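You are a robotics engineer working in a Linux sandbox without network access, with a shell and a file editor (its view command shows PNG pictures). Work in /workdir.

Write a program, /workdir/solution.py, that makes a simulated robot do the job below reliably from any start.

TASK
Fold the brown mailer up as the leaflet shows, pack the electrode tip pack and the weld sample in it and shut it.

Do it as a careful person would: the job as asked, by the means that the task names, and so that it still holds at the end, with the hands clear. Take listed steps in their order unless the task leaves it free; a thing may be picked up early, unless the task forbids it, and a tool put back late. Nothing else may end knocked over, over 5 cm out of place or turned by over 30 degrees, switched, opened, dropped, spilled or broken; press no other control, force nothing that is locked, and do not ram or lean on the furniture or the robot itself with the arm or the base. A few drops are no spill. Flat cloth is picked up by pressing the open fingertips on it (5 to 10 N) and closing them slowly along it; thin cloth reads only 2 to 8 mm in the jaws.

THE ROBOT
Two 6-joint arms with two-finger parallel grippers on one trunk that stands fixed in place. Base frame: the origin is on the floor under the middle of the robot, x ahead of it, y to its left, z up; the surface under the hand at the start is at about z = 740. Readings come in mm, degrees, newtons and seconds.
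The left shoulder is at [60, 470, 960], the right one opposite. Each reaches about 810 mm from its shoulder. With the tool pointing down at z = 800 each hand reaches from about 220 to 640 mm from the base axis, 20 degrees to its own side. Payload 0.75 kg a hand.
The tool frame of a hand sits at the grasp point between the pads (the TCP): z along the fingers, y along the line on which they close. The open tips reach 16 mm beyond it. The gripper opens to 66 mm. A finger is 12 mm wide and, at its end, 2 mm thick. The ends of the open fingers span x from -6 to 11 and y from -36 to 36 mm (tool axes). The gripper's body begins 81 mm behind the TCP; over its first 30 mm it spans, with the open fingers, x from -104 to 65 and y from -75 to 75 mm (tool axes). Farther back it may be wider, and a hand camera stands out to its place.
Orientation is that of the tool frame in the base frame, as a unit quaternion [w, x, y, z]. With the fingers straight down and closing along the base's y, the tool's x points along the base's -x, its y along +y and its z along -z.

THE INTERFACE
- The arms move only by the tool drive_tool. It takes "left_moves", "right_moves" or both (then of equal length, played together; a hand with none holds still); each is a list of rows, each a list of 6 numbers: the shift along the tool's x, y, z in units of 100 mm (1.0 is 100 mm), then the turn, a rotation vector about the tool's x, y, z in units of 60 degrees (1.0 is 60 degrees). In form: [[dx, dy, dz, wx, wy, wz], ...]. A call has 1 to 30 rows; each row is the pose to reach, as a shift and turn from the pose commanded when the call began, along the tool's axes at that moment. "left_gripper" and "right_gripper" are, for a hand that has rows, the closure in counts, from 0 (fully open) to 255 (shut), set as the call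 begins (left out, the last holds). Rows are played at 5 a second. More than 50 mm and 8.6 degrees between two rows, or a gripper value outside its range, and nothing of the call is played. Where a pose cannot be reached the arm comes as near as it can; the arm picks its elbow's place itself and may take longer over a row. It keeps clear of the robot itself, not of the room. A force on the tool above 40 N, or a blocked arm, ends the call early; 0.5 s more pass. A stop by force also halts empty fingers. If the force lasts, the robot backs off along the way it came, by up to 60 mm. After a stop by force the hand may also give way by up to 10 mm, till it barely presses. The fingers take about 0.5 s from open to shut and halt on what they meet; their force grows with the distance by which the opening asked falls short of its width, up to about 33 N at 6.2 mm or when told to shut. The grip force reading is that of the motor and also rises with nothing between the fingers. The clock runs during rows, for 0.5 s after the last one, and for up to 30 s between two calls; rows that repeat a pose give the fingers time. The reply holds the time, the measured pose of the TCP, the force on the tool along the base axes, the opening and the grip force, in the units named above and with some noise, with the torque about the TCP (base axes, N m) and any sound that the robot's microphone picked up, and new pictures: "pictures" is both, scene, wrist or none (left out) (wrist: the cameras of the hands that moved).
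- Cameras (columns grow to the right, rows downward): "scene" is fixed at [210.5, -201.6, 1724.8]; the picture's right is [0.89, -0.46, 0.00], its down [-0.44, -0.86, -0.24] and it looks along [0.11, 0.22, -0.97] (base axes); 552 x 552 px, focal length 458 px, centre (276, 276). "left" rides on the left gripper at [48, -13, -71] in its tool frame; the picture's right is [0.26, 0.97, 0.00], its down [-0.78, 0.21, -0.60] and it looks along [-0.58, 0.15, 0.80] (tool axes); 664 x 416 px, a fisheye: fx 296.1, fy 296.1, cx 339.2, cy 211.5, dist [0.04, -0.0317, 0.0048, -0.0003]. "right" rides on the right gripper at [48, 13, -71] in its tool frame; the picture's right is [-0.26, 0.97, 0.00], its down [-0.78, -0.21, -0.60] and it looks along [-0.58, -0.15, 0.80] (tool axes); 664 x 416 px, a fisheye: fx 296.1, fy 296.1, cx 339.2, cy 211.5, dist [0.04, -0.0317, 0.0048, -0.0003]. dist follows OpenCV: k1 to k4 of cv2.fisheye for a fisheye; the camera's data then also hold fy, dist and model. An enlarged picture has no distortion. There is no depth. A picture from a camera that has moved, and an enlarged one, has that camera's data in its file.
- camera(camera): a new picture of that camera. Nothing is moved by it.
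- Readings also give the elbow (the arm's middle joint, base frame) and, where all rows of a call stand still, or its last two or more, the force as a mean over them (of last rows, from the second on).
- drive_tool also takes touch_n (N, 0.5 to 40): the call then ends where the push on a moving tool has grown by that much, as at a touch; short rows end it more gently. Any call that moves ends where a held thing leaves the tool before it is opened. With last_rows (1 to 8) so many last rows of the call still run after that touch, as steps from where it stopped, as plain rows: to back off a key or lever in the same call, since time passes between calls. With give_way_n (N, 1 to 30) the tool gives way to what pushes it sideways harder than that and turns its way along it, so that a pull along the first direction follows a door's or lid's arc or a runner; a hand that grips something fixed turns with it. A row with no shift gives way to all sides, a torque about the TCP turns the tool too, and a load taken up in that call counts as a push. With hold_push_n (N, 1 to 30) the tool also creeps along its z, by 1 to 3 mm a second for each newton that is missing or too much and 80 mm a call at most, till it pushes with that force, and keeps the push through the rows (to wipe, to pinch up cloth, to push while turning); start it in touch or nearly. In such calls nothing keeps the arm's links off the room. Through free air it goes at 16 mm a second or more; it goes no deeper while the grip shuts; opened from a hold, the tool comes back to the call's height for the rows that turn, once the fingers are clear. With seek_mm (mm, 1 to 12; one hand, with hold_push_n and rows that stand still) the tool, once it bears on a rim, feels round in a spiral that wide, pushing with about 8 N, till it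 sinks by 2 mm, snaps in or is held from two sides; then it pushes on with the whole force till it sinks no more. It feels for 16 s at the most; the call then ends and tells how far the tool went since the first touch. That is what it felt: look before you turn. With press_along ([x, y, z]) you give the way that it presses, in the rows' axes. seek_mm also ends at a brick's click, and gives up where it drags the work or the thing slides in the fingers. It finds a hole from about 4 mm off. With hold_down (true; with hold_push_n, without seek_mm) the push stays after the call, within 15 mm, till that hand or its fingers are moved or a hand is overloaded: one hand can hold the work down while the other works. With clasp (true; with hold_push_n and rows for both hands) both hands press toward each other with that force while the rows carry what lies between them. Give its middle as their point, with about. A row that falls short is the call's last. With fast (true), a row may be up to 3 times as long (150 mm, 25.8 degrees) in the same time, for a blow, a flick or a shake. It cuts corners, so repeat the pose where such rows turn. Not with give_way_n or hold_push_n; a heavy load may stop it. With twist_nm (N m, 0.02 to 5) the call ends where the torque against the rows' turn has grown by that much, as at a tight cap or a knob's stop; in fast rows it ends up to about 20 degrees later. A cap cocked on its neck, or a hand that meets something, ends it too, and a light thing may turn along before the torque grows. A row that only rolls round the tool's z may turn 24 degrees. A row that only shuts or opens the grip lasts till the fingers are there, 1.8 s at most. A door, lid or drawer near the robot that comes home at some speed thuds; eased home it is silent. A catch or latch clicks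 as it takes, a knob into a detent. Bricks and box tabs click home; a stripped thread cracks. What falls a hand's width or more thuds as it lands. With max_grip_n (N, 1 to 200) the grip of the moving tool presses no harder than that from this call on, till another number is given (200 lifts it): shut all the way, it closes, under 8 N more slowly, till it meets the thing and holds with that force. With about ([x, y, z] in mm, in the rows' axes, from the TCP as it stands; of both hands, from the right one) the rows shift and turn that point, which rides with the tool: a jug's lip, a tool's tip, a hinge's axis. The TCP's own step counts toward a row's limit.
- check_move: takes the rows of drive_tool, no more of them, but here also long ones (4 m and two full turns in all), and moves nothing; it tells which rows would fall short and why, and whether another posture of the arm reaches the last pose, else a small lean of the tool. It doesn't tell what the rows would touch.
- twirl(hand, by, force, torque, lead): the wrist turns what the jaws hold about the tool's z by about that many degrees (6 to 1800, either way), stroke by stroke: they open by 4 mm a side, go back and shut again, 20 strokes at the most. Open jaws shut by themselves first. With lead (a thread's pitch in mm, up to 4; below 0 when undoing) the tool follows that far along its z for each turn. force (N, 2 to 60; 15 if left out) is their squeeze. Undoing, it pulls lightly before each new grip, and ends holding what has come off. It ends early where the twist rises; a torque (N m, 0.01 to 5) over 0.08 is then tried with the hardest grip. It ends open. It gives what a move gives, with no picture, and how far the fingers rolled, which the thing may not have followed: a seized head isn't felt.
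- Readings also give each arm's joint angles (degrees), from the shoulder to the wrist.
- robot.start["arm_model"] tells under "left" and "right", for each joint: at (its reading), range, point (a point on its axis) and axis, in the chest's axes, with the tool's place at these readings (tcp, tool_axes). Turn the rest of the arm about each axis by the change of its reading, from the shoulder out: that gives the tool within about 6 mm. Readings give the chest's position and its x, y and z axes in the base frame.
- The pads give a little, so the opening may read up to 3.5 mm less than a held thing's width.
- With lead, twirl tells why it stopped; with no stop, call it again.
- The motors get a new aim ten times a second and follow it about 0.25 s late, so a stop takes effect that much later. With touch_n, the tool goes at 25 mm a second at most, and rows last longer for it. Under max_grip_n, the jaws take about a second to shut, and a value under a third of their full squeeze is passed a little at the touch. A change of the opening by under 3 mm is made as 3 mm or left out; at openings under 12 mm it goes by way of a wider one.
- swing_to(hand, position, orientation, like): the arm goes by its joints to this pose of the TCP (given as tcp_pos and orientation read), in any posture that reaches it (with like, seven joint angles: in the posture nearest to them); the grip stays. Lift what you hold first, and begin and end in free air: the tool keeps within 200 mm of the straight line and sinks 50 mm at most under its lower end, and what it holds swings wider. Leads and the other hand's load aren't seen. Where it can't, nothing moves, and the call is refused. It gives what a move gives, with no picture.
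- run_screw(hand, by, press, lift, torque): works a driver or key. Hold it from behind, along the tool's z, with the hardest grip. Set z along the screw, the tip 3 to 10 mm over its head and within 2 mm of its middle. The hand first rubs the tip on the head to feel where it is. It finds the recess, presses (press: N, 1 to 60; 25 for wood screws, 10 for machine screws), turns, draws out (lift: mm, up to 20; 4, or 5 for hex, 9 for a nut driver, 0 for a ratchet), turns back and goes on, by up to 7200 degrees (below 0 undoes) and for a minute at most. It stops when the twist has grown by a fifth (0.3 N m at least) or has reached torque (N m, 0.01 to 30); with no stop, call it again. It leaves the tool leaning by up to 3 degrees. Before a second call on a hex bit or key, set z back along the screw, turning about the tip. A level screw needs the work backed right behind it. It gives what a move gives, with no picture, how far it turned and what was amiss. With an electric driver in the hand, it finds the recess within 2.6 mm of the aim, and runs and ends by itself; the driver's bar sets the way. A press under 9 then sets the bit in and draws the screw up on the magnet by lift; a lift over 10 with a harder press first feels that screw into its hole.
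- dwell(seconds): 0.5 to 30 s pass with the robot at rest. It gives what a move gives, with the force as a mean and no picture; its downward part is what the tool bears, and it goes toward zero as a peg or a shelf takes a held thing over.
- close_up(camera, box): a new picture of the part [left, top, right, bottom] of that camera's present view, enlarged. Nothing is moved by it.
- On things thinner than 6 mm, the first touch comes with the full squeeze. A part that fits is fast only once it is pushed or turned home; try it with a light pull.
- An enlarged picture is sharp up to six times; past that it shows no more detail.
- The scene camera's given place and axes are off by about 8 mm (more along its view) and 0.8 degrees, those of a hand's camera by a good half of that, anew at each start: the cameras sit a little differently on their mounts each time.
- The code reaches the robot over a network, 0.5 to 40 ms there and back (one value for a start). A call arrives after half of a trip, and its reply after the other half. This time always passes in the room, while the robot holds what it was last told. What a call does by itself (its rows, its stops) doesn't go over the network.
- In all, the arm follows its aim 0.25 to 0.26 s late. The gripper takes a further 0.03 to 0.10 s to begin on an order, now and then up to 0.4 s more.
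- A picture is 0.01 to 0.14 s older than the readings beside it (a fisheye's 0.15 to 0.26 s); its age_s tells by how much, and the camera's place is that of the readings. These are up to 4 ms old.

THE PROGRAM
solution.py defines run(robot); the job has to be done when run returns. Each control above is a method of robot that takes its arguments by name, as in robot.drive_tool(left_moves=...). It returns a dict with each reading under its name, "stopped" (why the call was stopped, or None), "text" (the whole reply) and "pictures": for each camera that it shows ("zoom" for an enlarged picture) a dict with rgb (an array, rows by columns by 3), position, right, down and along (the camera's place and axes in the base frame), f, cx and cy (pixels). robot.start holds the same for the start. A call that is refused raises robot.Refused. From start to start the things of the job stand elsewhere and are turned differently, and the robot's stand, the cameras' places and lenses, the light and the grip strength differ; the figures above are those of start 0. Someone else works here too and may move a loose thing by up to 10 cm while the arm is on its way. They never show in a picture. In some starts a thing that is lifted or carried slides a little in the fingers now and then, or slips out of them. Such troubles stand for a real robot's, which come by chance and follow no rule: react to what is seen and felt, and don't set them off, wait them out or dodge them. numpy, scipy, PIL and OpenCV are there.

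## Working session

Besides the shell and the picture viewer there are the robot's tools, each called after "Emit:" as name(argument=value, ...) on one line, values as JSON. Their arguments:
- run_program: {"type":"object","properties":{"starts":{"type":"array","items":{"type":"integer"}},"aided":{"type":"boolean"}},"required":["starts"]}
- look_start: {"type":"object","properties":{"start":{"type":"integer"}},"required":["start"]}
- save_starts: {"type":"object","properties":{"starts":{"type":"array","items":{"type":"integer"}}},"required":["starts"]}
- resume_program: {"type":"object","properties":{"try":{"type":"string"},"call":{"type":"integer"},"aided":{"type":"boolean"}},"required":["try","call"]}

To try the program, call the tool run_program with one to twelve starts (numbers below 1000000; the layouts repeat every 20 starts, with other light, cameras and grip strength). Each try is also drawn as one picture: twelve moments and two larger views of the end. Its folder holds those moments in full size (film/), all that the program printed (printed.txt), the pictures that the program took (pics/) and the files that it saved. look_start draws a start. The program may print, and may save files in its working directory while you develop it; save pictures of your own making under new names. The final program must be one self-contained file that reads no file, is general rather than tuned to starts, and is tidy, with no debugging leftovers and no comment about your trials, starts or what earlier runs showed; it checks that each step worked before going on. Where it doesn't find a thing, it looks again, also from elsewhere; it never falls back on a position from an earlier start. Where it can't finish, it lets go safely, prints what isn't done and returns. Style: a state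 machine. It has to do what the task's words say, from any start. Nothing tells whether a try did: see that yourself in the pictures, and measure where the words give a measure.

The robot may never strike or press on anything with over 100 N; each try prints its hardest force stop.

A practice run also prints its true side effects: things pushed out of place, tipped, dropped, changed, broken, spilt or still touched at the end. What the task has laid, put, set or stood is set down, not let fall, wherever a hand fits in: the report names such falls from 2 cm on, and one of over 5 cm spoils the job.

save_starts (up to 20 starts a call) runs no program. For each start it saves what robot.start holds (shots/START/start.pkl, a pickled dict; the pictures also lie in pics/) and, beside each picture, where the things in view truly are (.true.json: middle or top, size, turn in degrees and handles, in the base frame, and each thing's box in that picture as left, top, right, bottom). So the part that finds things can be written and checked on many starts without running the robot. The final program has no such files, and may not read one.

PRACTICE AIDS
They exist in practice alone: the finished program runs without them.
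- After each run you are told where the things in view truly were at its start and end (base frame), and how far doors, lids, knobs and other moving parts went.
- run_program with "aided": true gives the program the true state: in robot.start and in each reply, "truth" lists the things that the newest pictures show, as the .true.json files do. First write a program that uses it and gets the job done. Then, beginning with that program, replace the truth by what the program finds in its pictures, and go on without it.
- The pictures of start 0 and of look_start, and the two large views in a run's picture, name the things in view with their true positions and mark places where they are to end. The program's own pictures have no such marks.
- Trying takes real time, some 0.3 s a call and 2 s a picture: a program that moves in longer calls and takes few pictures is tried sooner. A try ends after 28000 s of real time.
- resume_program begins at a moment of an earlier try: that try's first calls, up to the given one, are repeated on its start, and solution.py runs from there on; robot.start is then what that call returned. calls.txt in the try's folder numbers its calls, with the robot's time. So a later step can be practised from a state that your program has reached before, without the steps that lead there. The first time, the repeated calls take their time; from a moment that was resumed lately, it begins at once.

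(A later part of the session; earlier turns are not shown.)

Emit:
run_program(starts=[25,22,39,20,41,23,44,50,32,53,37,29], aided=true)

```text
start 25: the program ran to its end; ended at 853 s after 538 calls; force stops 0; side effects: none; picture: runs/070_start25/film.png
truly, at the start (base frame, mm): brown mailer middle [295.0, 46.0, 741.0], turned 32.0 degrees; electrode tip pack middle [230.0, -263.0, 748.0], turned -20.0 degrees; brown mailer inside top [292.0, 49.0, 743.0], turned 32.0 degrees; weld sample middle [404.0, 325.0, 748.0], turned -52.0 degrees; brown mailer front wall middle [334.0, -18.0, 741.0], turned to 0.0 degrees (shut 90.0, open 0.0); brown mailer left front ear middle [248.0, -69.0, 741.0], turned to -0.0 degrees (shut 90.0, open 0.0); brown mailer right front ear middle [418.0, 36.0, 741.0], turned to -0.0 degrees (shut 90.0, open 0.0); brown mailer left outer wall middle [199.0, -13.0, 741.0], turned to -0.0 degrees (shut 90.0, open 0.0); brown mailer right back ear middle [341.0, 161.0, 741.0], turned to 0.0 degrees (shut 90.0, open 0.0); brown mailer right lid wing middle [295.0, 222.0, 741.0], turned to 0.0 degrees (shut 90.0, open 0.0); brown mailer left wall top middle [171.0, -30.0, 741.0], turned to -0.0 degrees (shut 90.0, open 0.0); brown mailer back wall middle [255.0, 110.0, 741.0], turned to -0.0 degrees (shut 90.0, open 0.0); brown mailer right outer wall middle [390.0, 105.0, 741.0], turned to -0.0 degrees (shut 90.0, open 0.0); brown mailer lid middle [216.0, 173.0, 741.0], turned to -0.0 degrees (shut 90.0, open 0.0); brown mailer right wall top middle [418.0, 122.0, 741.0], turned to -0.0 degrees (shut 90.0, open 0.0); brown mailer left inner wall middle [145.0, -47.0, 741.0], turned to -0.0 degrees (shut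 90.0, open 0.0)
truly, at the end (base frame, mm): brown mailer middle [382.0, -4.0, 741.0], turned -91.0 degrees; brown mailer right wall top middle [381.0, -84.0, 800.0], turned to 80.0 degrees (shut 90.0, open 0.0); brown mailer left wall top middle [382.0, 76.0, 800.0], turned to 81.2 degrees (shut 90.0, open 0.0); brown mailer right outer wall middle [381.0, -88.0, 771.0], turned to 89.6 degrees (shut 90.0, open 0.0); brown mailer left outer wall middle [383.0, 79.0, 771.0], turned to 89.6 degrees (shut 90.0, open 0.0); brown mailer right inner wall middle [381.0, -81.0, 772.0], turned to 99.1 degrees (shut 90.0, open 0.0); brown mailer left inner wall middle [382.0, 72.0, 772.0], turned to 98.0 degrees (shut 90.0, open 0.0); brown mailer left lid wing middle [384.0, 66.0, 777.0], turned to 93.8 degrees (shut 90.0, open 0.0); brown mailer lid middle [382.0, -4.0, 797.0], turned to 91.5 degrees (shut 90.0, open 0.0); brown mailer front wall middle [335.0, -4.0, 770.0], turned to 89.2 degrees (shut 90.0, open 0.0); brown mailer tuck flap middle [338.0, -4.0, 770.0], turned to 88.0 degrees (shut 90.0, open 0.0); brown mailer back wall middle [428.0, -5.0, 771.0], turned to 91.2 degrees (shut 90.0, open 0.0); leaflet middle [711.0, 100.0, 873.0], turned -93.0 degrees
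truly, parts that move: brown mailer front wall turns from 90 (shut) to 0 (open) degrees: 0 at the start, 0 to 141.6 on the way, 89.2 at the end; brown mailer left front ear turns from 90 (shut) to 0 (open) degrees: -0 at the start, -14.2 to 172 on the way, 90 at the end; brown mailer right front ear turns from 90 (shut) to 0 (open) degrees: -0 at the start, -14.2 to 172 on the way, 89.4 at the end; brown mailer left outer wall turns from 90 (shut) to 0 (open) degrees: -0 at the start, -0 to 90.6 on the way, 89.6 at the end; brown mailer right back ear turns from 90 (shut) to 0 (open) degrees: 0 at the start, -29.3 to 172 on the way, 89.4 at the end; brown mailer right lid wing turns from 90 (shut) to 0 (open) degrees: 0 at the start, 0 to 172 on the way, 94.9 at the end; brown mailer left wall top turns from 90 (shut) to 0 (open) degrees: -0 at the start, -0.2 to 99.2 on the way, 81.2 at the end; brown mailer back wall turns from 90 (shut) to 0 (open) degrees: -0 at the start, -0 to 148.6 on the way, 91.2 at the end
calibrate the cameras
put the weld sample aside
put the electrode tip pack aside
see the mailer
turn the blank sideways
see the mailer
raise the front wall
see the mailer
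raise the back wall
see the mailer
turn the front to the robot
see the mailer
fold the left ears
see the mailer
fold the right ears
see the mailer
lock the right side wall
see the mailer
lock the left side wall
see the mailer
fold the left wing
see the mailer
fold the right wing
see the mailer
fold the tuck flap
see the mailer
pack the electrode tip pack
see the mailer
pack the weld sample
see the mailer
shut the lid
see the mailer
done: the mailer is folded, packed and shut
runs:

start 22: the program ran to its end; ended at 859 s after 542 calls; force stops 0; side effects: none; picture: runs/070_start22/film.png
truly, at the start (base frame, mm): brown mailer middle [363.0, 127.0, 741.0], turned 38.0 degrees; electrode tip pack middle [400.0, -275.0, 748.0], turned -136.0 degrees; brown mailer inside top [360.0, 130.0, 743.0], turned 38.0 degrees; weld sample middle [440.0, 329.0, 748.0], turned 46.0 degrees; brown mailer right lid wing middle [344.0, 302.0, 741.0], turned to 0.0 degrees (shut 90.0, open 0.0); brown mailer right back ear middle [396.0, 247.0, 741.0], turned to 0.0 degrees (shut 90.0, open 0.0); brown mailer left front ear middle [330.0, 7.0, 741.0], turned to -0.0 degrees (shut 90.0, open 0.0); brown mailer left inner wall middle [224.0, 18.0, 741.0], turned to -0.0 degrees (shut 90.0, open 0.0); brown mailer left wall top middle [249.0, 38.0, 741.0], turned to -0.0 degrees (shut 90.0, open 0.0); brown mailer lid middle [271.0, 245.0, 741.0], turned to -0.0 degrees (shut 90.0, open 0.0); brown mailer right outer wall middle [451.0, 196.0, 741.0], turned to -0.0 degrees (shut 90.0, open 0.0); brown mailer left outer wall middle [274.0, 58.0, 741.0], turned to -0.0 degrees (shut 90.0, open 0.0); brown mailer right wall top middle [477.0, 216.0, 741.0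], turned to -0.0 degrees (shut 90.0, open 0.0); brown mailer back wall middle [316.0, 187.0, 741.0], turned to -0.0 degrees (shut 90.0, open 0.0); brown mailer right inner wall middle [502.0, 236.0, 741.0], turned to -0.0 degrees (shut 90.0, open 0.0); brown mailer tuck flap middle [227.0, 300.0, 741.0], turned to -0.0 degrees (shut 90.0, open 0.0)
truly, at the end (base frame, mm): brown mailer left wall top middle [375.0, 81.0, 800.0], turned to 80.8 degrees (shut 90.0, open 0.0); brown mailer right wall top middle [376.0, -79.0, 800.0], turned to 79.2 degrees (shut 90.0, open 0.0); brown mailer left outer wall middle [375.0, 84.0, 771.0], turned to 89.6 degrees (shut 90.0, open 0.0); brown mailer right outer wall middle [376.0, -83.0, 771.0], turned to 89.6 degrees (shut 90.0, open 0.0); brown mailer left inner wall middle [375.0, 77.0, 772.0], turned to 98.4 degrees (shut 90.0, open 0.0); brown mailer left lid wing middle [376.0, 71.0, 777.0], turned to 94.0 degrees (shut 90.0, open 0.0); brown mailer right inner wall middle [376.0, -76.0, 773.0], turned to 100.0 degrees (shut 90.0, open 0.0); brown mailer lid middle [376.0, 1.0, 797.0], turned to 91.5 degrees (shut 90.0, open 0.0); brown mailer tuck flap middle [331.0, 1.0, 770.0], turned to 88.0 degrees (shut 90.0, open 0.0); brown mailer front wall middle [328.0, 1.0, 770.0], turned to 89.2 degrees (shut 90.0, open 0.0); brown mailer back wall middle [421.0, 1.0, 771.0], turned to 91.2 degrees (shut 90.0, open 0.0); leaflet middle [751.0, 148.0, 873.0], turned -94.0 degrees
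truly, parts that move: brown mailer right lid wing turns from 90 (shut) to 0 (open) degrees: 0 at the start, 0 to 172 on the way, 94.1 at the end; brown mailer right back ear turns from 90 (shut) to 0 (open) degrees: 0 at the start, -28.1 to 172 on the way, 89.4 at the end; brown mailer left front ear turns from 90 (shut) to 0 (open) degrees: -0 at the start, -13.8 to 172 on the way, 89.4 at the end; brown mailer left inner wall turns from 90 (shut) to 0 (open) degrees: -0 at the start, -0.6 to 110.9 on the way, 98.4 at the end; brown mailer left wall top turns from 90 (shut) to 0 (open) degrees: -0 at the start, -1.3 to 99.2 on the way, 80.8 at the end; brown mailer lid turns from 90 (shut) to 0 (open) degrees: -0 at the start, -70.6 to 91.5 on the way, 91.5 at the end; brown mailer right outer wall turns from 90 (shut) to 0 (open) degrees: -0 at the start, -2.1 to 90.6 on the way, 89.6 at the end; brown mailer left outer wall turns from 90 (shut) to 0 (open) degrees: -0 at the start, -0 to 90.6 on the way, 89.6 at the end
calibrate the cameras
put the weld sample aside
put the electrode tip pack aside
see the mailer
turn the blank sideways
see the mailer
raise the front wall
see the mailer
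raise the back wall
see the mailer
turn the front to the robot
see the mailer
fold the left ears
see the mailer
fold the right ears
see the mailer
lock the right side wall
see the mailer
lock the left side wall
see the mailer
fold the left wing
see the mailer
fold the right wing
see the mailer
fold the tuck flap
see the mailer
pack the electrode tip pack
see the mailer
pack the weld sample
see the mailer
shut the lid
see the mailer
done: the mailer is folded, packed and shut
runs:

start 39: the program ran to its end; ended at 878 s after 557 calls; force stops 0; side effects: none; picture: runs/070_start39/film.png
truly, at the start (base frame, mm): brown mailer middle [380.0, 157.0, 741.0], turned -113.0 degrees; electrode tip pack middle [461.0, -301.0, 748.0], turned -13.0 degrees; brown mailer inside top [384.0, 156.0, 743.0], turned -113.0 degrees; weld sample middle [371.0, 424.0, 748.0], turned 120.0 degrees; brown mailer left front ear middle [351.0, 278.0, 741.0], turned to -0.0 degrees (shut 90.0, open 0.0); brown mailer left wall top middle [436.0, 291.0, 741.0], turned to -0.0 degrees (shut 90.0, open 0.0); brown mailer left inner wall middle [448.0, 320.0, 741.0], turned to -0.0 degrees (shut 90.0, open 0.0); brown mailer left outer wall middle [424.0, 261.0, 741.0], turned to -0.0 degrees (shut 90.0, open 0.0); brown mailer front wall middle [311.0, 186.0, 741.0], turned to 0.0 degrees (shut 90.0, open 0.0); brown mailer left back ear middle [487.0, 221.0, 741.0], turned to 0.0 degrees (shut 90.0, open 0.0); brown mailer right inner wall middle [312.0, -5.0, 741.0], turned to -0.0 degrees (shut 90.0, open 0.0); brown mailer right wall top middle [324.0, 24.0, 741.0], turned to -0.0 degrees (shut 90.0, open 0.0); brown mailer right outer wall middle [337.0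, 54.0, 741.0], turned to -0.0 degrees (shut 90.0, open 0.0); brown mailer right front ear middle [273.0, 94.0, 741.0], turned to -0.0 degrees (shut 90.0, open 0.0); brown mailer right back ear middle [410.0, 37.0, 741.0], turned to 0.0 degrees (shut 90.0, open 0.0); brown mailer back wall middle [450.0, 128.0, 741.0], turned to -0.0 degrees (shut 90.0, open 0.0)
truly, at the end (base frame, mm): brown mailer left wall top middle [380.0, 84.0, 800.0], turned to 81.2 degrees (shut 90.0, open 0.0); brown mailer right wall top middle [379.0, -76.0, 800.0], turned to 80.2 degrees (shut 90.0, open 0.0); brown mailer left outer wall middle [380.0, 87.0, 771.0], turned to 89.6 degrees (shut 90.0, open 0.0); brown mailer left inner wall middle [380.0, 80.0, 772.0], turned to 98.0 degrees (shut 90.0, open 0.0); brown mailer right outer wall middle [379.0, -80.0, 771.0], turned to 89.6 degrees (shut 90.0, open 0.0); brown mailer left lid wing middle [382.0, 74.0, 777.0], turned to 94.0 degrees (shut 90.0, open 0.0); brown mailer right inner wall middle [379.0, -73.0, 772.0], turned to 99.0 degrees (shut 90.0, open 0.0); brown mailer right lid wing middle [381.0, -67.0, 777.0], turned to 94.0 degrees (shut 90.0, open 0.0); brown mailer lid middle [380.0, 4.0, 797.0], turned to 91.5 degrees (shut 90.0, open 0.0); brown mailer front wall middle [333.0, 4.0, 770.0], turned to 89.2 degrees (shut 90.0, open 0.0); brown mailer tuck flap middle [336.0, 4.0, 770.0], turned to 88.0 degrees (shut 90.0, open 0.0); brown mailer back wall middle [426.0, 3.0, 771.0], turned to 91.2 degrees (shut 90.0, open 0.0)
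truly, parts that move: brown mailer left front ear turns from 90 (shut) to 0 (open) degrees: -0 at the start, -10.2 to 172 on the way, 89.7 at the end; brown mailer left wall top turns from 90 (shut) to 0 (open) degrees: -0 at the start, -0 to 99.2 on the way, 81.2 at the end; brown mailer left inner wall turns from 90 (shut) to 0 (open) degrees: -0 at the start, -0 to 109.7 on the way, 98 at the end; brown mailer left outer wall turns from 90 (shut) to 0 (open) degrees: -0 at the start, -0.7 to 90.6 on the way, 89.6 at the end; brown mailer front wall turns from 90 (shut) to 0 (open) degrees: 0 at the start, -0.1 to 139.7 on the way, 89.2 at the end; brown mailer left back ear turns from 90 (shut) to 0 (open) degrees: 0 at the start, -31.6 to 172 on the way, 89.7 at the end; brown mailer right inner wall turns from 90 (shut) to 0 (open) degrees: -0 at the start, -0.4 to 110.1 on the way, 99 at the end; brown mailer right wall top turns from 90 (shut) to 0 (open) degrees: -0 at the start, -0.6 to 96.6 on the way, 80.2 at the end
calibrate the cameras
put the weld sample aside
put the electrode tip pack aside
see the mailer
turn the blank sideways
see the mailer
turn the blank sideways
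see the mailer
raise the front wall
see the mailer
raise the back wall
see the mailer
turn the front to the robot
see the mailer
fold the left ears
see the mailer
fold the right ears
see the mailer
lock the right side wall
see the mailer
lock the left side wall
see the mailer
fold the left wing
see the mailer
fold the right wing
see the mailer
fold the tuck flap
see the mailer
pack the electrode tip pack
see the mailer
pack the weld sample
see the mailer
shut the lid
see the mailer
done: the mailer is folded, packed and shut
runs: turn the blank sideways=2;

start 20: the program ran to its end; ended at 836 s after 536 calls; force stops 0; side effects: none; picture: runs/070_start20/film.png
truly, at the start (base frame, mm): brown mailer middle [438.0, 52.0, 741.0], turned -159.0 degrees; electrode tip pack middle [382.0, -266.0, 748.0], turned -143.0 degrees; brown mailer inside top [440.0, 48.0, 743.0], turned -159.0 degrees; weld sample middle [363.0, 298.0, 748.0], turned -150.0 degrees; brown mailer front wall middle [412.0, 122.0, 741.0], turned to 0.0 degrees (shut 90.0, open 0.0); brown mailer right front ear middle [318.0, 86.0, 741.0], turned to -0.0 degrees (shut 90.0, open 0.0); brown mailer right lid wing middle [404.0, -121.0, 741.0], turned to 0.0 degrees (shut 90.0, open 0.0); brown mailer left front ear middle [506.0, 156.0, 741.0], turned to -0.0 degrees (shut 90.0, open 0.0); brown mailer right back ear middle [371.0, -53.0, 741.0], turned to 0.0 degrees (shut 90.0, open 0.0); brown mailer right inner wall middle [273.0, -11.0, 741.0], turned to -0.0 degrees (shut 90.0, open 0.0); brown mailer right wall top middle [303.0, 1.0, 741.0], turned to -0.0 degrees (shut 90.0, open 0.0); brown mailer right outer wall middle [333.0, 12.0, 741.0], turned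 to -0.0 degrees (shut 90.0, open 0.0); brown mailer left outer wall middle [543.0, 92.0, 741.0], turned to -0.0 degrees (shut 90.0, open 0.0); brown mailer lid middle [491.0, -88.0, 741.0], turned to -0.0 degrees (shut 90.0, open 0.0); brown mailer back wall middle [465.0, -19.0, 741.0], turned to -0.0 degrees (shut 90.0, open 0.0); brown mailer tuck flap middle [516.0, -154.0, 741.0], turned to -0.0 degrees (shut 90.0, open 0.0)
truly, at the end (base frame, mm): brown mailer middle [385.0, -6.0, 741.0], turned -89.0 degrees; brown mailer right wall top middle [386.0, -86.0, 800.0], turned to 80.9 degrees (shut 90.0, open 0.0); brown mailer left wall top middle [383.0, 74.0, 800.0], turned to 80.8 degrees (shut 90.0, open 0.0); brown mailer right outer wall middle [386.0, -90.0, 771.0], turned to 89.6 degrees (shut 90.0, open 0.0); brown mailer right inner wall middle [386.0, -82.0, 772.0], turned to 98.3 degrees (shut 90.0, open 0.0); brown mailer left outer wall middle [383.0, 77.0, 771.0], turned to 89.6 degrees (shut 90.0, open 0.0); brown mailer right lid wing middle [387.0, -76.0, 777.0], turned to 94.8 degrees (shut 90.0, open 0.0); brown mailer left inner wall middle [383.0, 70.0, 772.0], turned to 98.4 degrees (shut 90.0, open 0.0); brown mailer left lid wing middle [385.0, 65.0, 777.0], turned to 93.9 degrees (shut 90.0, open 0.0); brown mailer lid middle [385.0, -6.0, 797.0], turned to 91.5 degrees (shut 90.0, open 0.0); brown mailer front wall middle [338.0, -7.0, 770.0], turned to 89.2 degrees (shut 90.0, open 0.0); brown mailer tuck flap middle [341.0, -7.0, 770.0], turned to 88.0 degrees (shut 90.0, open 0.0); brown mailer back wall middle [430.0, -5.0, 771.0], turned to 91.2 degrees (shut 90.0, open 0.0)
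truly, parts that move: brown mailer front wall turns from 90 (shut) to 0 (open) degrees: 0 at the start, 0 to 140.2 on the way, 89.2 at the end; brown mailer right front ear turns from 90 (shut) to 0 (open) degrees: -0 at the start, -11.3 to 172 on the way, 89.4 at the end; brown mailer right lid wing turns from 90 (shut) to 0 (open) degrees: 0 at the start, 0 to 172 on the way, 94.8 at the end; brown mailer left front ear turns from 90 (shut) to 0 (open) degrees: -0 at the start, -11.3 to 172 on the way, 89.4 at the end; brown mailer right back ear turns from 90 (shut) to 0 (open) degrees: 0 at the start, -31.3 to 172 on the way, 89.4 at the end; brown mailer right inner wall turns from 90 (shut) to 0 (open) degrees: -0 at the start, -0.6 to 110.2 on the way, 98.3 at the end; brown mailer right wall top turns from 90 (shut) to 0 (open) degrees: -0 at the start, -1.3 to 96 on the way, 80.9 at the end; brown mailer right outer wall turns from 90 (shut) to 0 (open) degrees: -0 at the start, -0 to 90.7 on the way, 89.6 at the end
calibrate the cameras
put the weld sample aside
put the electrode tip pack aside
see the mailer
turn the blank sideways
see the mailer
raise the front wall
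see the mailer
raise the back wall
see the mailer
turn the front to the robot
see the mailer
fold the left ears
see the mailer
fold the right ears
see the mailer
lock the right side wall
see the mailer
lock the left side wall
see the mailer
fold the left wing
see the mailer
fold the right wing
see the mailer
fold the tuck flap
see the mailer
pack the electrode tip pack
see the mailer
pack the weld sample
see the mailer
shut the lid
see the mailer
done: the mailer is folded, packed and shut
runs:

start 41: the program ran to its end; ended at 846 s after 535 calls; force stops 1, the hardest at 40 N; side effects: none; picture: runs/070_start41/film.png
truly, at the start (base frame, mm): brown mailer middle [335.0, -42.0, 741.0], turned -93.0 degrees; electrode tip pack middle [312.0, -290.0, 748.0], turned -22.0 degrees; brown mailer inside top [339.0, -42.0, 743.0], turned -93.0 degrees; weld sample middle [484.0, 195.0, 748.0], turned 118.0 degrees; brown mailer left wall top middle [342.0, 103.0, 741.0], turned to -0.0 degrees (shut 90.0, open 0.0); brown mailer left outer wall middle [340.0, 71.0, 741.0], turned to -0.0 degrees (shut 90.0, open 0.0); brown mailer left inner wall middle [343.0, 134.0, 741.0], turned to -0.0 degrees (shut 90.0, open 0.0); brown mailer left back ear middle [414.0, 55.0, 741.0], turned to 0.0 degrees (shut 90.0, open 0.0); brown mailer left front ear middle [266.0, 61.0, 741.0], turned to -0.0 degrees (shut 90.0, open 0.0); brown mailer back wall middle [411.0, -45.0, 741.0], turned to -0.0 degrees (shut 90.0, open 0.0); brown mailer left lid wing middle [488.0, 44.0, 741.0], turned to 0.0 degrees (shut 90.0, open 0.0); brown mailer front wall middle [260.0, -38.0, 741.0], turned to 0.0 degrees (shut 90.0, open 0.0); brown mailer right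 outer wall middle [330.0, -154.0, 741.0], turned to -0.0 degrees (shut 90.0, open 0.0); brown mailer right wall top middle [328.0, -187.0, 741.0], turned to -0.0 degrees (shut 90.0, open 0.0); brown mailer right inner wall middle [327.0, -218.0, 741.0], turned to -0.0 degrees (shut 90.0, open 0.0); brown mailer right front ear middle [257.0, -138.0, 741.0], turned to -0.0 degrees (shut 90.0, open 0.0)
truly, at the end (base frame, mm): brown mailer middle [380.0, 7.0, 741.0], turned -90.0 degrees; brown mailer left wall top middle [380.0, 87.0, 800.0], turned to 80.8 degrees (shut 90.0, open 0.0); brown mailer right wall top middle [381.0, -73.0, 800.0], turned to 79.0 degrees (shut 90.0, open 0.0); brown mailer left outer wall middle [380.0, 91.0, 771.0], turned to 89.6 degrees (shut 90.0, open 0.0); brown mailer left inner wall middle [380.0, 83.0, 772.0], turned to 98.4 degrees (shut 90.0, open 0.0); brown mailer left lid wing middle [382.0, 78.0, 777.0], turned to 93.8 degrees (shut 90.0, open 0.0); brown mailer right outer wall middle [381.0, -76.0, 771.0], turned to 89.6 degrees (shut 90.0, open 0.0); brown mailer right inner wall middle [381.0, -69.0, 773.0], turned to 100.1 degrees (shut 90.0, open 0.0); brown mailer right lid wing middle [382.0, -63.0, 777.0], turned to 94.1 degrees (shut 90.0, open 0.0); brown mailer lid middle [381.0, 7.0, 797.0], turned to 91.5 degrees (shut 90.0, open 0.0); brown mailer front wall middle [334.0, 7.0, 770.0], turned to 89.2 degrees (shut 90.0, open 0.0); brown mailer tuck flap middle [337.0, 7.0, 770.0], turned to 88.0 degrees (shut 90.0, open 0.0); brown mailer back wall middle [426.0, 7.0, 771.0], turned to 91.2 degrees (shut 90.0, open 0.0)
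truly, parts that move: brown mailer left wall top turns from 90 (shut) to 0 (open) degrees: -0 at the start, -0.4 to 99.3 on the way, 80.8 at the end; brown mailer left outer wall turns from 90 (shut) to 0 (open) degrees: -0 at the start, -0 to 90.5 on the way, 89.6 at the end; brown mailer left inner wall turns from 90 (shut) to 0 (open) degrees: -0 at the start, -0.2 to 110.9 on the way, 98.4 at the end; brown mailer left back ear turns from 90 (shut) to 0 (open) degrees: 0 at the start, -28.7 to 172 on the way, 89.4 at the end; brown mailer left front ear turns from 90 (shut) to 0 (open) degrees: -0 at the start, -18.3 to 172 on the way, 89.4 at the end; brown mailer back wall turns from 90 (shut) to 0 (open) degrees: -0 at the start, -0 to 148.5 on the way, 91.2 at the end; brown mailer left lid wing turns from 90 (shut) to 0 (open) degrees: 0 at the start, 0 to 172 on the way, 93.8 at the end; brown mailer front wall turns from 90 (shut) to 0 (open) degrees: 0 at the start, 0 to 142.9 on the way, 89.2 at the end
calibrate the cameras
put the weld sample aside
put the electrode tip pack aside
see the mailer
turn the blank sideways
see the mailer
raise the front wall
see the mailer
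raise the back wall
see the mailer
turn the front to the robot
see the mailer
fold the left ears
see the mailer
fold the right ears
see the mailer
lock the right side wall
trying to lock the right side wall: a move was cut short: stopped in row 3 (right hand): the force on the tool passed its limit at 40 N (the readings are from after the stop); the commanded pose is now the measured one
see the mailer
lock the left side wall
see the mailer
fold the left wing
see the mailer
fold the right wing
see the mailer
fold the tuck flap
see the mailer
pack the electrode tip pack
see the mailer
pack the weld sample
see the mailer
shut the lid
see the mailer
done: the mailer is folded, packed and shut
runs:

start 23: the program ran to its end; ended at 862 s after 563 calls; force stops 0; side effects: none; picture: runs/070_start23/film.png
truly, at the start (base frame, mm): brown mailer middle [336.0, -30.0, 741.0], turned -12.0 degrees; electrode tip pack middle [292.0, -233.0, 748.0], turned 71.0 degrees; brown mailer inside top [337.0, -26.0, 743.0], turned -12.0 degrees; weld sample middle [392.0, 254.0, 748.0], turned 14.0 degrees; brown mailer right front ear middle [419.0, -123.0, 741.0], turned to -0.0 degrees (shut 90.0, open 0.0); brown mailer front wall middle [321.0, -104.0, 741.0], turned to 0.0 degrees (shut 90.0, open 0.0); brown mailer lid middle [367.0, 116.0, 741.0], turned to -0.0 degrees (shut 90.0, open 0.0); brown mailer left lid wing middle [276.0, 135.0, 741.0], turned to 0.0 degrees (shut 90.0, open 0.0); brown mailer right outer wall middle [447.0, -53.0, 741.0], turned to -0.0 degrees (shut 90.0, open 0.0); brown mailer tuck flap middle [381.0, 185.0, 741.0], turned to -0.0 degrees (shut 90.0, open 0.0); brown mailer back wall middle [352.0, 44.0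, 741.0], turned to -0.0 degrees (shut 90.0, open 0.0); brown mailer right wall top middle [478.0, -59.0, 741.0], turned to -0.0 degrees (shut 90.0, open 0.0); brown mailer left front ear middle [224.0, -82.0, 741.0], turned to -0.0 degrees (shut 90.0, open 0.0); brown mailer left back ear middle [253.0, 63.0, 741.0], turned to 0.0 degrees (shut 90.0, open 0.0); brown mailer right lid wing middle [458.0, 97.0, 741.0], turned to 0.0 degrees (shut 90.0, open 0.0); brown mailer right inner wall middle [509.0, -66.0, 741.0], turned to -0.0 degrees (shut 90.0, open 0.0)
truly, at the end (base frame, mm): brown mailer middle [381.0, -1.0, 741.0], turned -91.0 degrees; brown mailer left wall top middle [382.0, 79.0, 800.0], turned to 81.1 degrees (shut 90.0, open 0.0); brown mailer right wall top middle [381.0, -81.0, 800.0], turned to 79.5 degrees (shut 90.0, open 0.0); brown mailer left outer wall middle [382.0, 83.0, 771.0], turned to 89.6 degrees (shut 90.0, open 0.0); brown mailer right outer wall middle [381.0, -84.0, 771.0], turned to 89.6 degrees (shut 90.0, open 0.0); brown mailer left inner wall middle [382.0, 75.0, 772.0], turned to 98.1 degrees (shut 90.0, open 0.0); brown mailer left lid wing middle [384.0, 69.0, 777.0], turned to 95.0 degrees (shut 90.0, open 0.0); brown mailer right inner wall middle [381.0, -77.0, 773.0], turned to 99.6 degrees (shut 90.0, open 0.0); brown mailer lid middle [382.0, -1.0, 797.0], turned to 91.5 degrees (shut 90.0, open 0.0); brown mailer tuck flap middle [338.0, -1.0, 770.0], turned to 88.0 degrees (shut 90.0, open 0.0); brown mailer front wall middle [334.0, 0.0, 770.0], turned to 89.3 degrees (shut 90.0, open 0.0); brown mailer back wall middle [427.0, -1.0, 771.0], turned to 91.1 degrees (shut 90.0, open 0.0); leaflet middle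 [719.0, 133.0, 873.0], turned -81.0 degrees
truly, parts that move: brown mailer right front ear turns from 90 (shut) to 0 (open) degrees: -0 at the start, -11.1 to 172 on the way, 89.4 at the end; brown mailer front wall turns from 90 (shut) to 0 (open) degrees: 0 at the start, 0 to 140.1 on the way, 89.3 at the end; brown mailer lid turns from 90 (shut) to 0 (open) degrees: -0 at the start, -71 to 91.5 on the way, 91.5 at the end; brown mailer left lid wing turns from 90 (shut) to 0 (open) degrees: 0 at the start, 0 to 172 on the way, 95 at the end; brown mailer right outer wall turns from 90 (shut) to 0 (open) degrees: -0 at the start, -2 to 90.6 on the way, 89.6 at the end; brown mailer tuck flap turns from 90 (shut) to 0 (open) degrees: -0 at the start, -0 to 113.3 on the way, 88 at the end; brown mailer back wall turns from 90 (shut) to 0 (open) degrees: -0 at the start, -0 to 148.9 on the way, 91.1 at the end; brown mailer right wall top turns from 90 (shut) to 0 (open) degrees: -0 at the start, -0.1 to 95.3 on the way, 79.5 at the end
calibrate the cameras
put the weld sample aside
put the electrode tip pack aside
see the mailer
turn the blank sideways
see the mailer
raise the front wall
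see the mailer
raise the back wall
see the mailer
turn the front to the robot
see the mailer
fold the left ears
see the mailer
fold the right ears
see the mailer
lock the right side wall
see the mailer
lock the left side wall
see the mailer
fold the left wing
see the mailer
fold the right wing
see the mailer
fold the tuck flap
see the mailer
pack the electrode tip pack
see the mailer
pack the weld sample
trying to pack the weld sample: a move was cut short: stopped in row 18 (left hand): the held thing left the tool; the commanded pose is now the measured one
see the mailer
pack the weld sample
see the mailer
shut the lid
see the mailer
done: the mailer is folded, packed and shut
runs: pack the weld sample=2;

start 44: the program ran to its end; ended at 875 s after 557 calls; force stops 0; side effects: none; picture: runs/070_start44/film.png
truly, at the start (base frame, mm): brown mailer middle [433.0, 127.0, 741.0], turned -34.0 degrees; electrode tip pack middle [250.0, -223.0, 748.0], turned -62.0 degrees; brown mailer inside top [435.0, 130.0, 743.0], turned -34.0 degrees; weld sample middle [353.0, 367.0, 748.0], turned 144.0 degrees; brown mailer left lid wing middle [440.0, 303.0, 741.0], turned to 0.0 degrees (shut 90.0, open 0.0); brown mailer left back ear middle [392.0, 244.0, 741.0], turned to 0.0 degrees (shut 90.0, open 0.0); brown mailer lid middle [517.0, 251.0, 741.0], turned to -0.0 degrees (shut 90.0, open 0.0); brown mailer tuck flap middle [556.0, 309.0, 741.0], turned to -0.0 degrees (shut 90.0, open 0.0); brown mailer left wall top middle [313.0, 208.0, 741.0], turned to -0.0 degrees (shut 90.0, open 0.0); brown mailer left inner wall middle [287.0, 226.0, 741.0], turned to -0.0 degrees (shut 90.0, open 0.0); brown mailer left outer wall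 middle [340.0, 190.0, 741.0], turned to -0.0 degrees (shut 90.0, open 0.0); brown mailer back wall middle [476.0, 190.0, 741.0], turned to -0.0 degrees (shut 90.0, open 0.0); brown mailer front wall middle [391.0, 65.0, 741.0], turned to 0.0 degrees (shut 90.0, open 0.0); brown mailer left front ear middle [309.0, 122.0, 741.0], turned to -0.0 degrees (shut 90.0, open 0.0); brown mailer right front ear middle [474.0, 10.0, 741.0], turned to -0.0 degrees (shut 90.0, open 0.0); brown mailer right lid wing middle [594.0, 198.0, 741.0], turned to 0.0 degrees (shut 90.0, open 0.0)
truly, at the end (base frame, mm): brown mailer left wall top middle [381.0, 86.0, 800.0], turned to 81.1 degrees (shut 90.0, open 0.0); brown mailer right wall top middle [380.0, -74.0, 800.0], turned to 80.1 degrees (shut 90.0, open 0.0); brown mailer left outer wall middle [381.0, 89.0, 771.0], turned to 89.6 degrees (shut 90.0, open 0.0); brown mailer right outer wall middle [380.0, -78.0, 771.0], turned to 89.6 degrees (shut 90.0, open 0.0); brown mailer left inner wall middle [381.0, 82.0, 772.0], turned to 98.1 degrees (shut 90.0, open 0.0); brown mailer left lid wing middle [382.0, 76.0, 777.0], turned to 94.0 degrees (shut 90.0, open 0.0); brown mailer right inner wall middle [380.0, -71.0, 772.0], turned to 99.1 degrees (shut 90.0, open 0.0); brown mailer right lid wing middle [382.0, -64.0, 777.0], turned to 94.8 degrees (shut 90.0, open 0.0); brown mailer lid middle [381.0, 6.0, 797.0], turned to 91.5 degrees (shut 90.0, open 0.0); brown mailer front wall middle [334.0, 6.0, 770.0], turned to 89.2 degrees (shut 90.0, open 0.0); brown mailer tuck flap middle [337.0, 6.0, 770.0], turned to 88.0 degrees (shut 90.0, open 0.0); brown mailer back wall middle [426.0, 6.0, 771.0], turned to 91.2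 degrees (shut 90.0, open 0.0)
truly, parts that move: brown mailer left lid wing turns from 90 (shut) to 0 (open) degrees: 0 at the start, 0 to 172 on the way, 94 at the end; brown mailer left back ear turns from 90 (shut) to 0 (open) degrees: 0 at the start, -32.6 to 172 on the way, 90 at the end; brown mailer lid turns from 90 (shut) to 0 (open) degrees: -0 at the start, -70 to 91.5 on the way, 91.5 at the end; brown mailer tuck flap turns from 90 (shut) to 0 (open) degrees: -0 at the start, -0 to 112.9 on the way, 88 at the end; brown mailer left wall top turns from 90 (shut) to 0 (open) degrees: -0 at the start, -0.5 to 99.2 on the way, 81.1 at the end; brown mailer left inner wall turns from 90 (shut) to 0 (open) degrees: -0 at the start, -0.2 to 110.1 on the way, 98.1 at the end; brown mailer left outer wall turns from 90 (shut) to 0 (open) degrees: -0 at the start, -0 to 90.6 on the way, 89.6 at the end; brown mailer back wall turns from 90 (shut) to 0 (open) degrees: -0 at the start, -0 to 149.3 on the way, 91.2 at the end
calibrate the cameras
put the weld sample aside
put the electrode tip pack aside
see the mailer
turn the blank sideways
see the mailer
turn the blank sideways
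see the mailer
raise the front wall
see the mailer
raise the back wall
see the mailer
turn the front to the robot
see the mailer
fold the left ears
see the mailer
fold the right ears
see the mailer
lock the right side wall
see the mailer
lock the left side wall
see the mailer
fold the left wing
see the mailer
fold the right wing
see the mailer
fold the tuck flap
see the mailer
pack the electrode tip pack
see the mailer
pack the weld sample
see the mailer
shut the lid
see the mailer
done: the mailer is folded, packed and shut
runs: turn the blank sideways=2;

start 50: the program ran to its end; ended at 888 s after 574 calls; force stops 0; side effects: none; picture: runs/070_start50/film.png
truly, at the start (base frame, mm): brown mailer middle [340.0, -81.0, 741.0], turned -173.0 degrees; electrode tip pack middle [325.0, -380.0, 748.0], turned 165.0 degrees; brown mailer inside top [340.0, -85.0, 743.0], turned -173.0 degrees; weld sample middle [327.0, 190.0, 748.0], turned -128.0 degrees; brown mailer front wall middle [330.0, -6.0, 741.0], turned to 0.0 degrees (shut 90.0, open 0.0); brown mailer right front ear middle [231.0, -20.0, 741.0], turned to -0.0 degrees (shut 90.0, open 0.0); brown mailer lid middle [358.0, -229.0, 741.0], turned to -0.0 degrees (shut 90.0, open 0.0); brown mailer tuck flap middle [367.0, -299.0, 741.0], turned to -0.0 degrees (shut 90.0, open 0.0); brown mailer right lid wing middle [266.0, -241.0, 741.0], turned to 0.0 degrees (shut 90.0, open 0.0); brown mailer right outer wall middle [228.0, -95.0, 741.0], turned to -0.0 degrees (shut 90.0, open 0.0); brown mailer back wall middle [349.0, -156.0, 741.0], turned to -0.0 degrees (shut 90.0, open 0.0); brown mailer left front ear middle [430.0, 5.0, 741.0], turned to -0.0 degrees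 (shut 90.0, open 0.0); brown mailer right wall top middle [196.0, -99.0, 741.0], turned to -0.0 degrees (shut 90.0, open 0.0); brown mailer left lid wing middle [451.0, -217.0, 741.0], turned to 0.0 degrees (shut 90.0, open 0.0); brown mailer right back ear middle [250.0, -167.0, 741.0], turned to 0.0 degrees (shut 90.0, open 0.0); brown mailer right inner wall middle [165.0, -103.0, 741.0], turned to -0.0 degrees (shut 90.0, open 0.0)
truly, at the end (base frame, mm): brown mailer middle [378.0, 2.0, 741.0], turned -90.0 degrees; brown mailer left wall top middle [377.0, 82.0, 800.0], turned to 81.2 degrees (shut 90.0, open 0.0); brown mailer right wall top middle [378.0, -78.0, 800.0], turned to 80.8 degrees (shut 90.0, open 0.0); brown mailer left outer wall middle [377.0, 86.0, 771.0], turned to 89.6 degrees (shut 90.0, open 0.0); brown mailer right outer wall middle [378.0, -82.0, 771.0], turned to 89.6 degrees (shut 90.0, open 0.0); brown mailer left inner wall middle [377.0, 78.0, 772.0], turned to 98.0 degrees (shut 90.0, open 0.0); brown mailer left lid wing middle [379.0, 73.0, 777.0], turned to 93.9 degrees (shut 90.0, open 0.0); brown mailer right inner wall middle [378.0, -74.0, 772.0], turned to 98.4 degrees (shut 90.0, open 0.0); brown mailer right lid wing middle [380.0, -69.0, 777.0], turned to 93.9 degrees (shut 90.0, open 0.0); brown mailer lid middle [378.0, 2.0, 797.0], turned to 91.5 degrees (shut 90.0, open 0.0); brown mailer front wall middle [331.0, 2.0, 770.0], turned to 89.2 degrees (shut 90.0, open 0.0); brown mailer tuck flap middle [334.0, 2.0, 770.0], turned to 88.0 degrees (shut 90.0, open 0.0); brown mailer back wall middle [424.0, 2.0, 771.0], turned to 91.2 degrees (shut 90.0, open 0.0)
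truly, parts that move: brown mailer front wall turns from 90 (shut) to 0 (open) degrees: 0 at the start, -0.1 to 141.6 on the way, 89.2 at the end; brown mailer right front ear turns from 90 (shut) to 0 (open) degrees: -0 at the start, -14.1 to 172 on the way, 89.4 at the end; brown mailer lid turns from 90 (shut) to 0 (open) degrees: -0 at the start, -72.4 to 91.5 on the way, 91.5 at the end; brown mailer tuck flap turns from 90 (shut) to 0 (open) degrees: -0 at the start, -0 to 115.3 on the way, 88 at the end; brown mailer right lid wing turns from 90 (shut) to 0 (open) degrees: 0 at the start, 0 to 172 on the way, 93.9 at the end; brown mailer right outer wall turns from 90 (shut) to 0 (open) degrees: -0 at the start, -0 to 90.6 on the way, 89.6 at the end; brown mailer back wall turns from 90 (shut) to 0 (open) degrees: -0 at the start, -0 to 149.4 on the way, 91.2 at the end; brown mailer left front ear turns from 90 (shut) to 0 (open) degrees: -0 at the start, -14.1 to 172 on the way, 89.4 at the end
calibrate the cameras
put the weld sample aside
put the electrode tip pack aside
trying to put the electrode tip pack aside: a move was cut short: stopped in row 9 (right hand): the held thing left the tool; the commanded pose is now the measured one
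see the mailer
put the electrode tip pack aside
see the mailer
turn the blank sideways
see the mailer
raise the front wall
see the mailer
raise the back wall
see the mailer
turn the front to the robot
see the mailer
fold the left ears
see the mailer
fold the right ears
see the mailer
lock the right side wall
see the mailer
lock the left side wall
see the mailer
fold the left wing
see the mailer
fold the right wing
see the mailer
fold the tuck flap
see the mailer
pack the electrode tip pack
see the mailer
pack the weld sample
see the mailer
shut the lid
see the mailer
done: the mailer is folded, packed and shut
runs: put the electrode tip pack aside=2;

start 32: the program ran to its end; ended at 843 s after 537 calls; force stops 0; side effects: none; picture: runs/070_start32/film.png
truly, at the start (base frame, mm): brown mailer middle [414.0, -108.0, 741.0], turned -29.0 degrees; electrode tip pack middle [336.0, -269.0, 748.0], turned 140.0 degrees; brown mailer inside top [416.0, -105.0, 743.0], turned -29.0 degrees; weld sample middle [520.0, 236.0, 748.0], turned 34.0 degrees; brown mailer left lid wing middle [405.0, 67.0, 741.0], turned to 0.0 degrees (shut 90.0, open 0.0); brown mailer left back ear middle [363.0, 5.0, 741.0], turned to 0.0 degrees (shut 90.0, open 0.0); brown mailer left wall top middle [288.0, -38.0, 741.0], turned to -0.0 degrees (shut 90.0, open 0.0); brown mailer left inner wall middle [260.0, -23.0, 741.0], turned to -0.0 degrees (shut 90.0, open 0.0); brown mailer left outer wall middle [316.0, -54.0, 741.0], turned to -0.0 degrees (shut 90.0, open 0.0); brown mailer front wall middle [378.0, -174.0, 741.0], turned to 0.0 degrees (shut 90.0, open 0.0); brown mailer lid middle [487.0, 22.0, 741.0], turned to -0.0 degrees (shut 90.0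, open 0.0); brown mailer back wall middle [451.0, -42.0, 741.0], turned to -0.0 degrees (shut 90.0, open 0.0); brown mailer right front ear middle [466.0, -222.0, 741.0], turned to -0.0 degrees (shut 90.0, open 0.0); brown mailer left front ear middle [291.0, -125.0, 741.0], turned to -0.0 degrees (shut 90.0, open 0.0); brown mailer tuck flap middle [521.0, 84.0, 741.0], turned to -0.0 degrees (shut 90.0, open 0.0); brown mailer right outer wall middle [513.0, -163.0, 741.0], turned to -0.0 degrees (shut 90.0, open 0.0)
truly, at the end (base frame, mm): brown mailer middle [376.0, -1.0, 741.0], turned -89.0 degrees; brown mailer right wall top middle [377.0, -81.0, 800.0], turned to 80.3 degrees (shut 90.0, open 0.0); brown mailer left wall top middle [375.0, 80.0, 800.0], turned to 81.1 degrees (shut 90.0, open 0.0); brown mailer right outer wall middle [377.0, -84.0, 771.0], turned to 89.6 degrees (shut 90.0, open 0.0); brown mailer left outer wall middle [375.0, 83.0, 771.0], turned to 89.6 degrees (shut 90.0, open 0.0); brown mailer right inner wall middle [377.0, -77.0, 772.0], turned to 98.9 degrees (shut 90.0, open 0.0); brown mailer right lid wing middle [378.0, -71.0, 777.0], turned to 94.7 degrees (shut 90.0, open 0.0); brown mailer left inner wall middle [375.0, 76.0, 772.0], turned to 98.1 degrees (shut 90.0, open 0.0); brown mailer left lid wing middle [377.0, 70.0, 777.0], turned to 93.9 degrees (shut 90.0, open 0.0); brown mailer lid middle [376.0, -1.0, 797.0], turned to 91.5 degrees (shut 90.0, open 0.0); brown mailer front wall middle [329.0, -1.0, 770.0], turned to 89.2 degrees (shut 90.0, open 0.0); brown mailer tuck flap middle [332.0, -1.0, 770.0], turned to 88.0 degrees (shut 90.0, open 0.0); brown mailer back wall middle [422.0, 0.0, 771.0], turned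 to 91.2 degrees (shut 90.0, open 0.0)
truly, parts that move: brown mailer left lid wing turns from 90 (shut) to 0 (open) degrees: 0 at the start, 0 to 172 on the way, 93.9 at the end; brown mailer left back ear turns from 90 (shut) to 0 (open) degrees: 0 at the start, -29.8 to 172 on the way, 89.8 at the end; brown mailer left wall top turns from 90 (shut) to 0 (open) degrees: -0 at the start, -1.4 to 99.2 on the way, 81.1 at the end; brown mailer left inner wall turns from 90 (shut) to 0 (open) degrees: -0 at the start, -0.6 to 110.2 on the way, 98.1 at the end; brown mailer left outer wall turns from 90 (shut) to 0 (open) degrees: -0 at the start, -0 to 90.6 on the way, 89.6 at the end; brown mailer front wall turns from 90 (shut) to 0 (open) degrees: 0 at the start, 0 to 141.6 on the way, 89.2 at the end; brown mailer lid turns from 90 (shut) to 0 (open) degrees: -0 at the start, -73.1 to 91.5 on the way, 91.5 at the end; brown mailer back wall turns from 90 (shut) to 0 (open) degrees: -0 at the start, -0.1 to 148.7 on the way, 91.2 at the end
calibrate the cameras
put the weld sample aside
put the electrode tip pack aside
see the mailer
turn the blank sideways
see the mailer
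raise the front wall
see the mailer
raise the back wall
see the mailer
turn the front to the robot
see the mailer
fold the left ears
see the mailer
fold the right ears
see the mailer
lock the right side wall
see the mailer
lock the left side wall
see the mailer
fold the left wing
see the mailer
fold the right wing
see the mailer
fold the tuck flap
see the mailer
pack the electrode tip pack
see the mailer
pack the weld sample
see the mailer
shut the lid
see the mailer
done: the mailer is folded, packed and shut
runs:

start 53: the program ran to its end; ended at 866 s after 540 calls; force stops 0; side effects: none; picture: runs/070_start53/film.png
truly, at the start (base frame, mm): brown mailer middle [366.0, 210.0, 741.0], turned -146.0 degrees; electrode tip pack middle [414.0, -87.0, 748.0], turned -7.0 degrees; brown mailer inside top [368.0, 207.0, 743.0], turned -146.0 degrees; weld sample middle [418.0, 428.0, 748.0], turned -150.0 degrees; brown mailer right back ear middle [324.0, 93.0, 741.0], turned to 0.0 degrees (shut 90.0, open 0.0); brown mailer right lid wing middle [372.0, 35.0, 741.0], turned to 0.0 degrees (shut 90.0, open 0.0); brown mailer right inner wall middle [220.0, 111.0, 741.0], turned to -0.0 degrees (shut 90.0, open 0.0); brown mailer right wall top middle [246.0, 129.0, 741.0], turned to -0.0 degrees (shut 90.0, open 0.0); brown mailer right outer wall middle [272.0, 147.0, 741.0], turned to -0.0 degrees (shut 90.0, open 0.0); brown mailer back wall middle [408.0, 148.0, 741.0], turned to -0.0 degrees (shut 90.0, open 0.0); brown mailer lid middle [449.0, 86.0, 741.0], turned to -0.0 degrees (shut 90.0, open 0.0); brown mailer right front ear middle [241.0, 215.0, 741.0], turned to -0.0 degrees (shut 90.0, open 0.0); brown mailer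 tuck flap middle [489.0, 28.0, 741.0], turned to -0.0 degrees (shut 90.0, open 0.0); brown mailer left front ear middle [407.0, 327.0, 741.0], turned to -0.0 degrees (shut 90.0, open 0.0); brown mailer front wall middle [324.0, 272.0, 741.0], turned to 0.0 degrees (shut 90.0, open 0.0); brown mailer left lid wing middle [526.0, 139.0, 741.0], turned to 0.0 degrees (shut 90.0, open 0.0)
truly, at the end (base frame, mm): brown mailer right wall top middle [376.0, -80.0, 800.0], turned to 80.1 degrees (shut 90.0, open 0.0); brown mailer left wall top middle [375.0, 80.0, 800.0], turned to 81.5 degrees (shut 90.0, open 0.0); brown mailer right outer wall middle [376.0, -83.0, 771.0], turned to 89.6 degrees (shut 90.0, open 0.0); brown mailer left outer wall middle [375.0, 84.0, 771.0], turned to 89.6 degrees (shut 90.0, open 0.0); brown mailer right inner wall middle [376.0, -76.0, 772.0], turned to 99.1 degrees (shut 90.0, open 0.0); brown mailer left inner wall middle [375.0, 77.0, 772.0], turned to 97.7 degrees (shut 90.0, open 0.0); brown mailer left lid wing middle [377.0, 70.0, 777.0], turned to 95.0 degrees (shut 90.0, open 0.0); brown mailer lid middle [376.0, 0.0, 797.0], turned to 91.5 degrees (shut 90.0, open 0.0); brown mailer tuck flap middle [332.0, 0.0, 770.0], turned to 88.0 degrees (shut 90.0, open 0.0); brown mailer front wall middle [329.0, 0.0, 770.0], turned to 89.2 degrees (shut 90.0, open 0.0); brown mailer back wall middle [421.0, 0.0, 771.0], turned to 91.2 degrees (shut 90.0, open 0.0)
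truly, parts that move: brown mailer right back ear turns from 90 (shut) to 0 (open) degrees: 0 at the start, -28.4 to 172 on the way, 89.4 at the end; brown mailer right lid wing turns from 90 (shut) to 0 (open) degrees: 0 at the start, 0 to 172 on the way, 93.9 at the end; brown mailer right inner wall turns from 90 (shut) to 0 (open) degrees: -0 at the start, -0.6 to 109 on the way, 99.1 at the end; brown mailer right wall top turns from 90 (shut) to 0 (open) degrees: -0 at the start, -1.3 to 91.7 on the way, 80.1 at the end; brown mailer right outer wall turns from 90 (shut) to 0 (open) degrees: -0 at the start, -0 to 90.6 on the way, 89.6 at the end; brown mailer back wall turns from 90 (shut) to 0 (open) degrees: -0 at the start, -0 to 148.4 on the way, 91.2 at the end; brown mailer lid turns from 90 (shut) to 0 (open) degrees: -0 at the start, -71.6 to 91.5 on the way, 91.5 at the end; brown mailer right front ear turns from 90 (shut) to 0 (open) degrees: -0 at the start, -9.9 to 172 on the way, 89.4 at the end
calibrate the cameras
put the weld sample aside
put the electrode tip pack aside
see the mailer
turn the blank sideways
see the mailer
raise the front wall
see the mailer
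raise the back wall
see the mailer
turn the front to the robot
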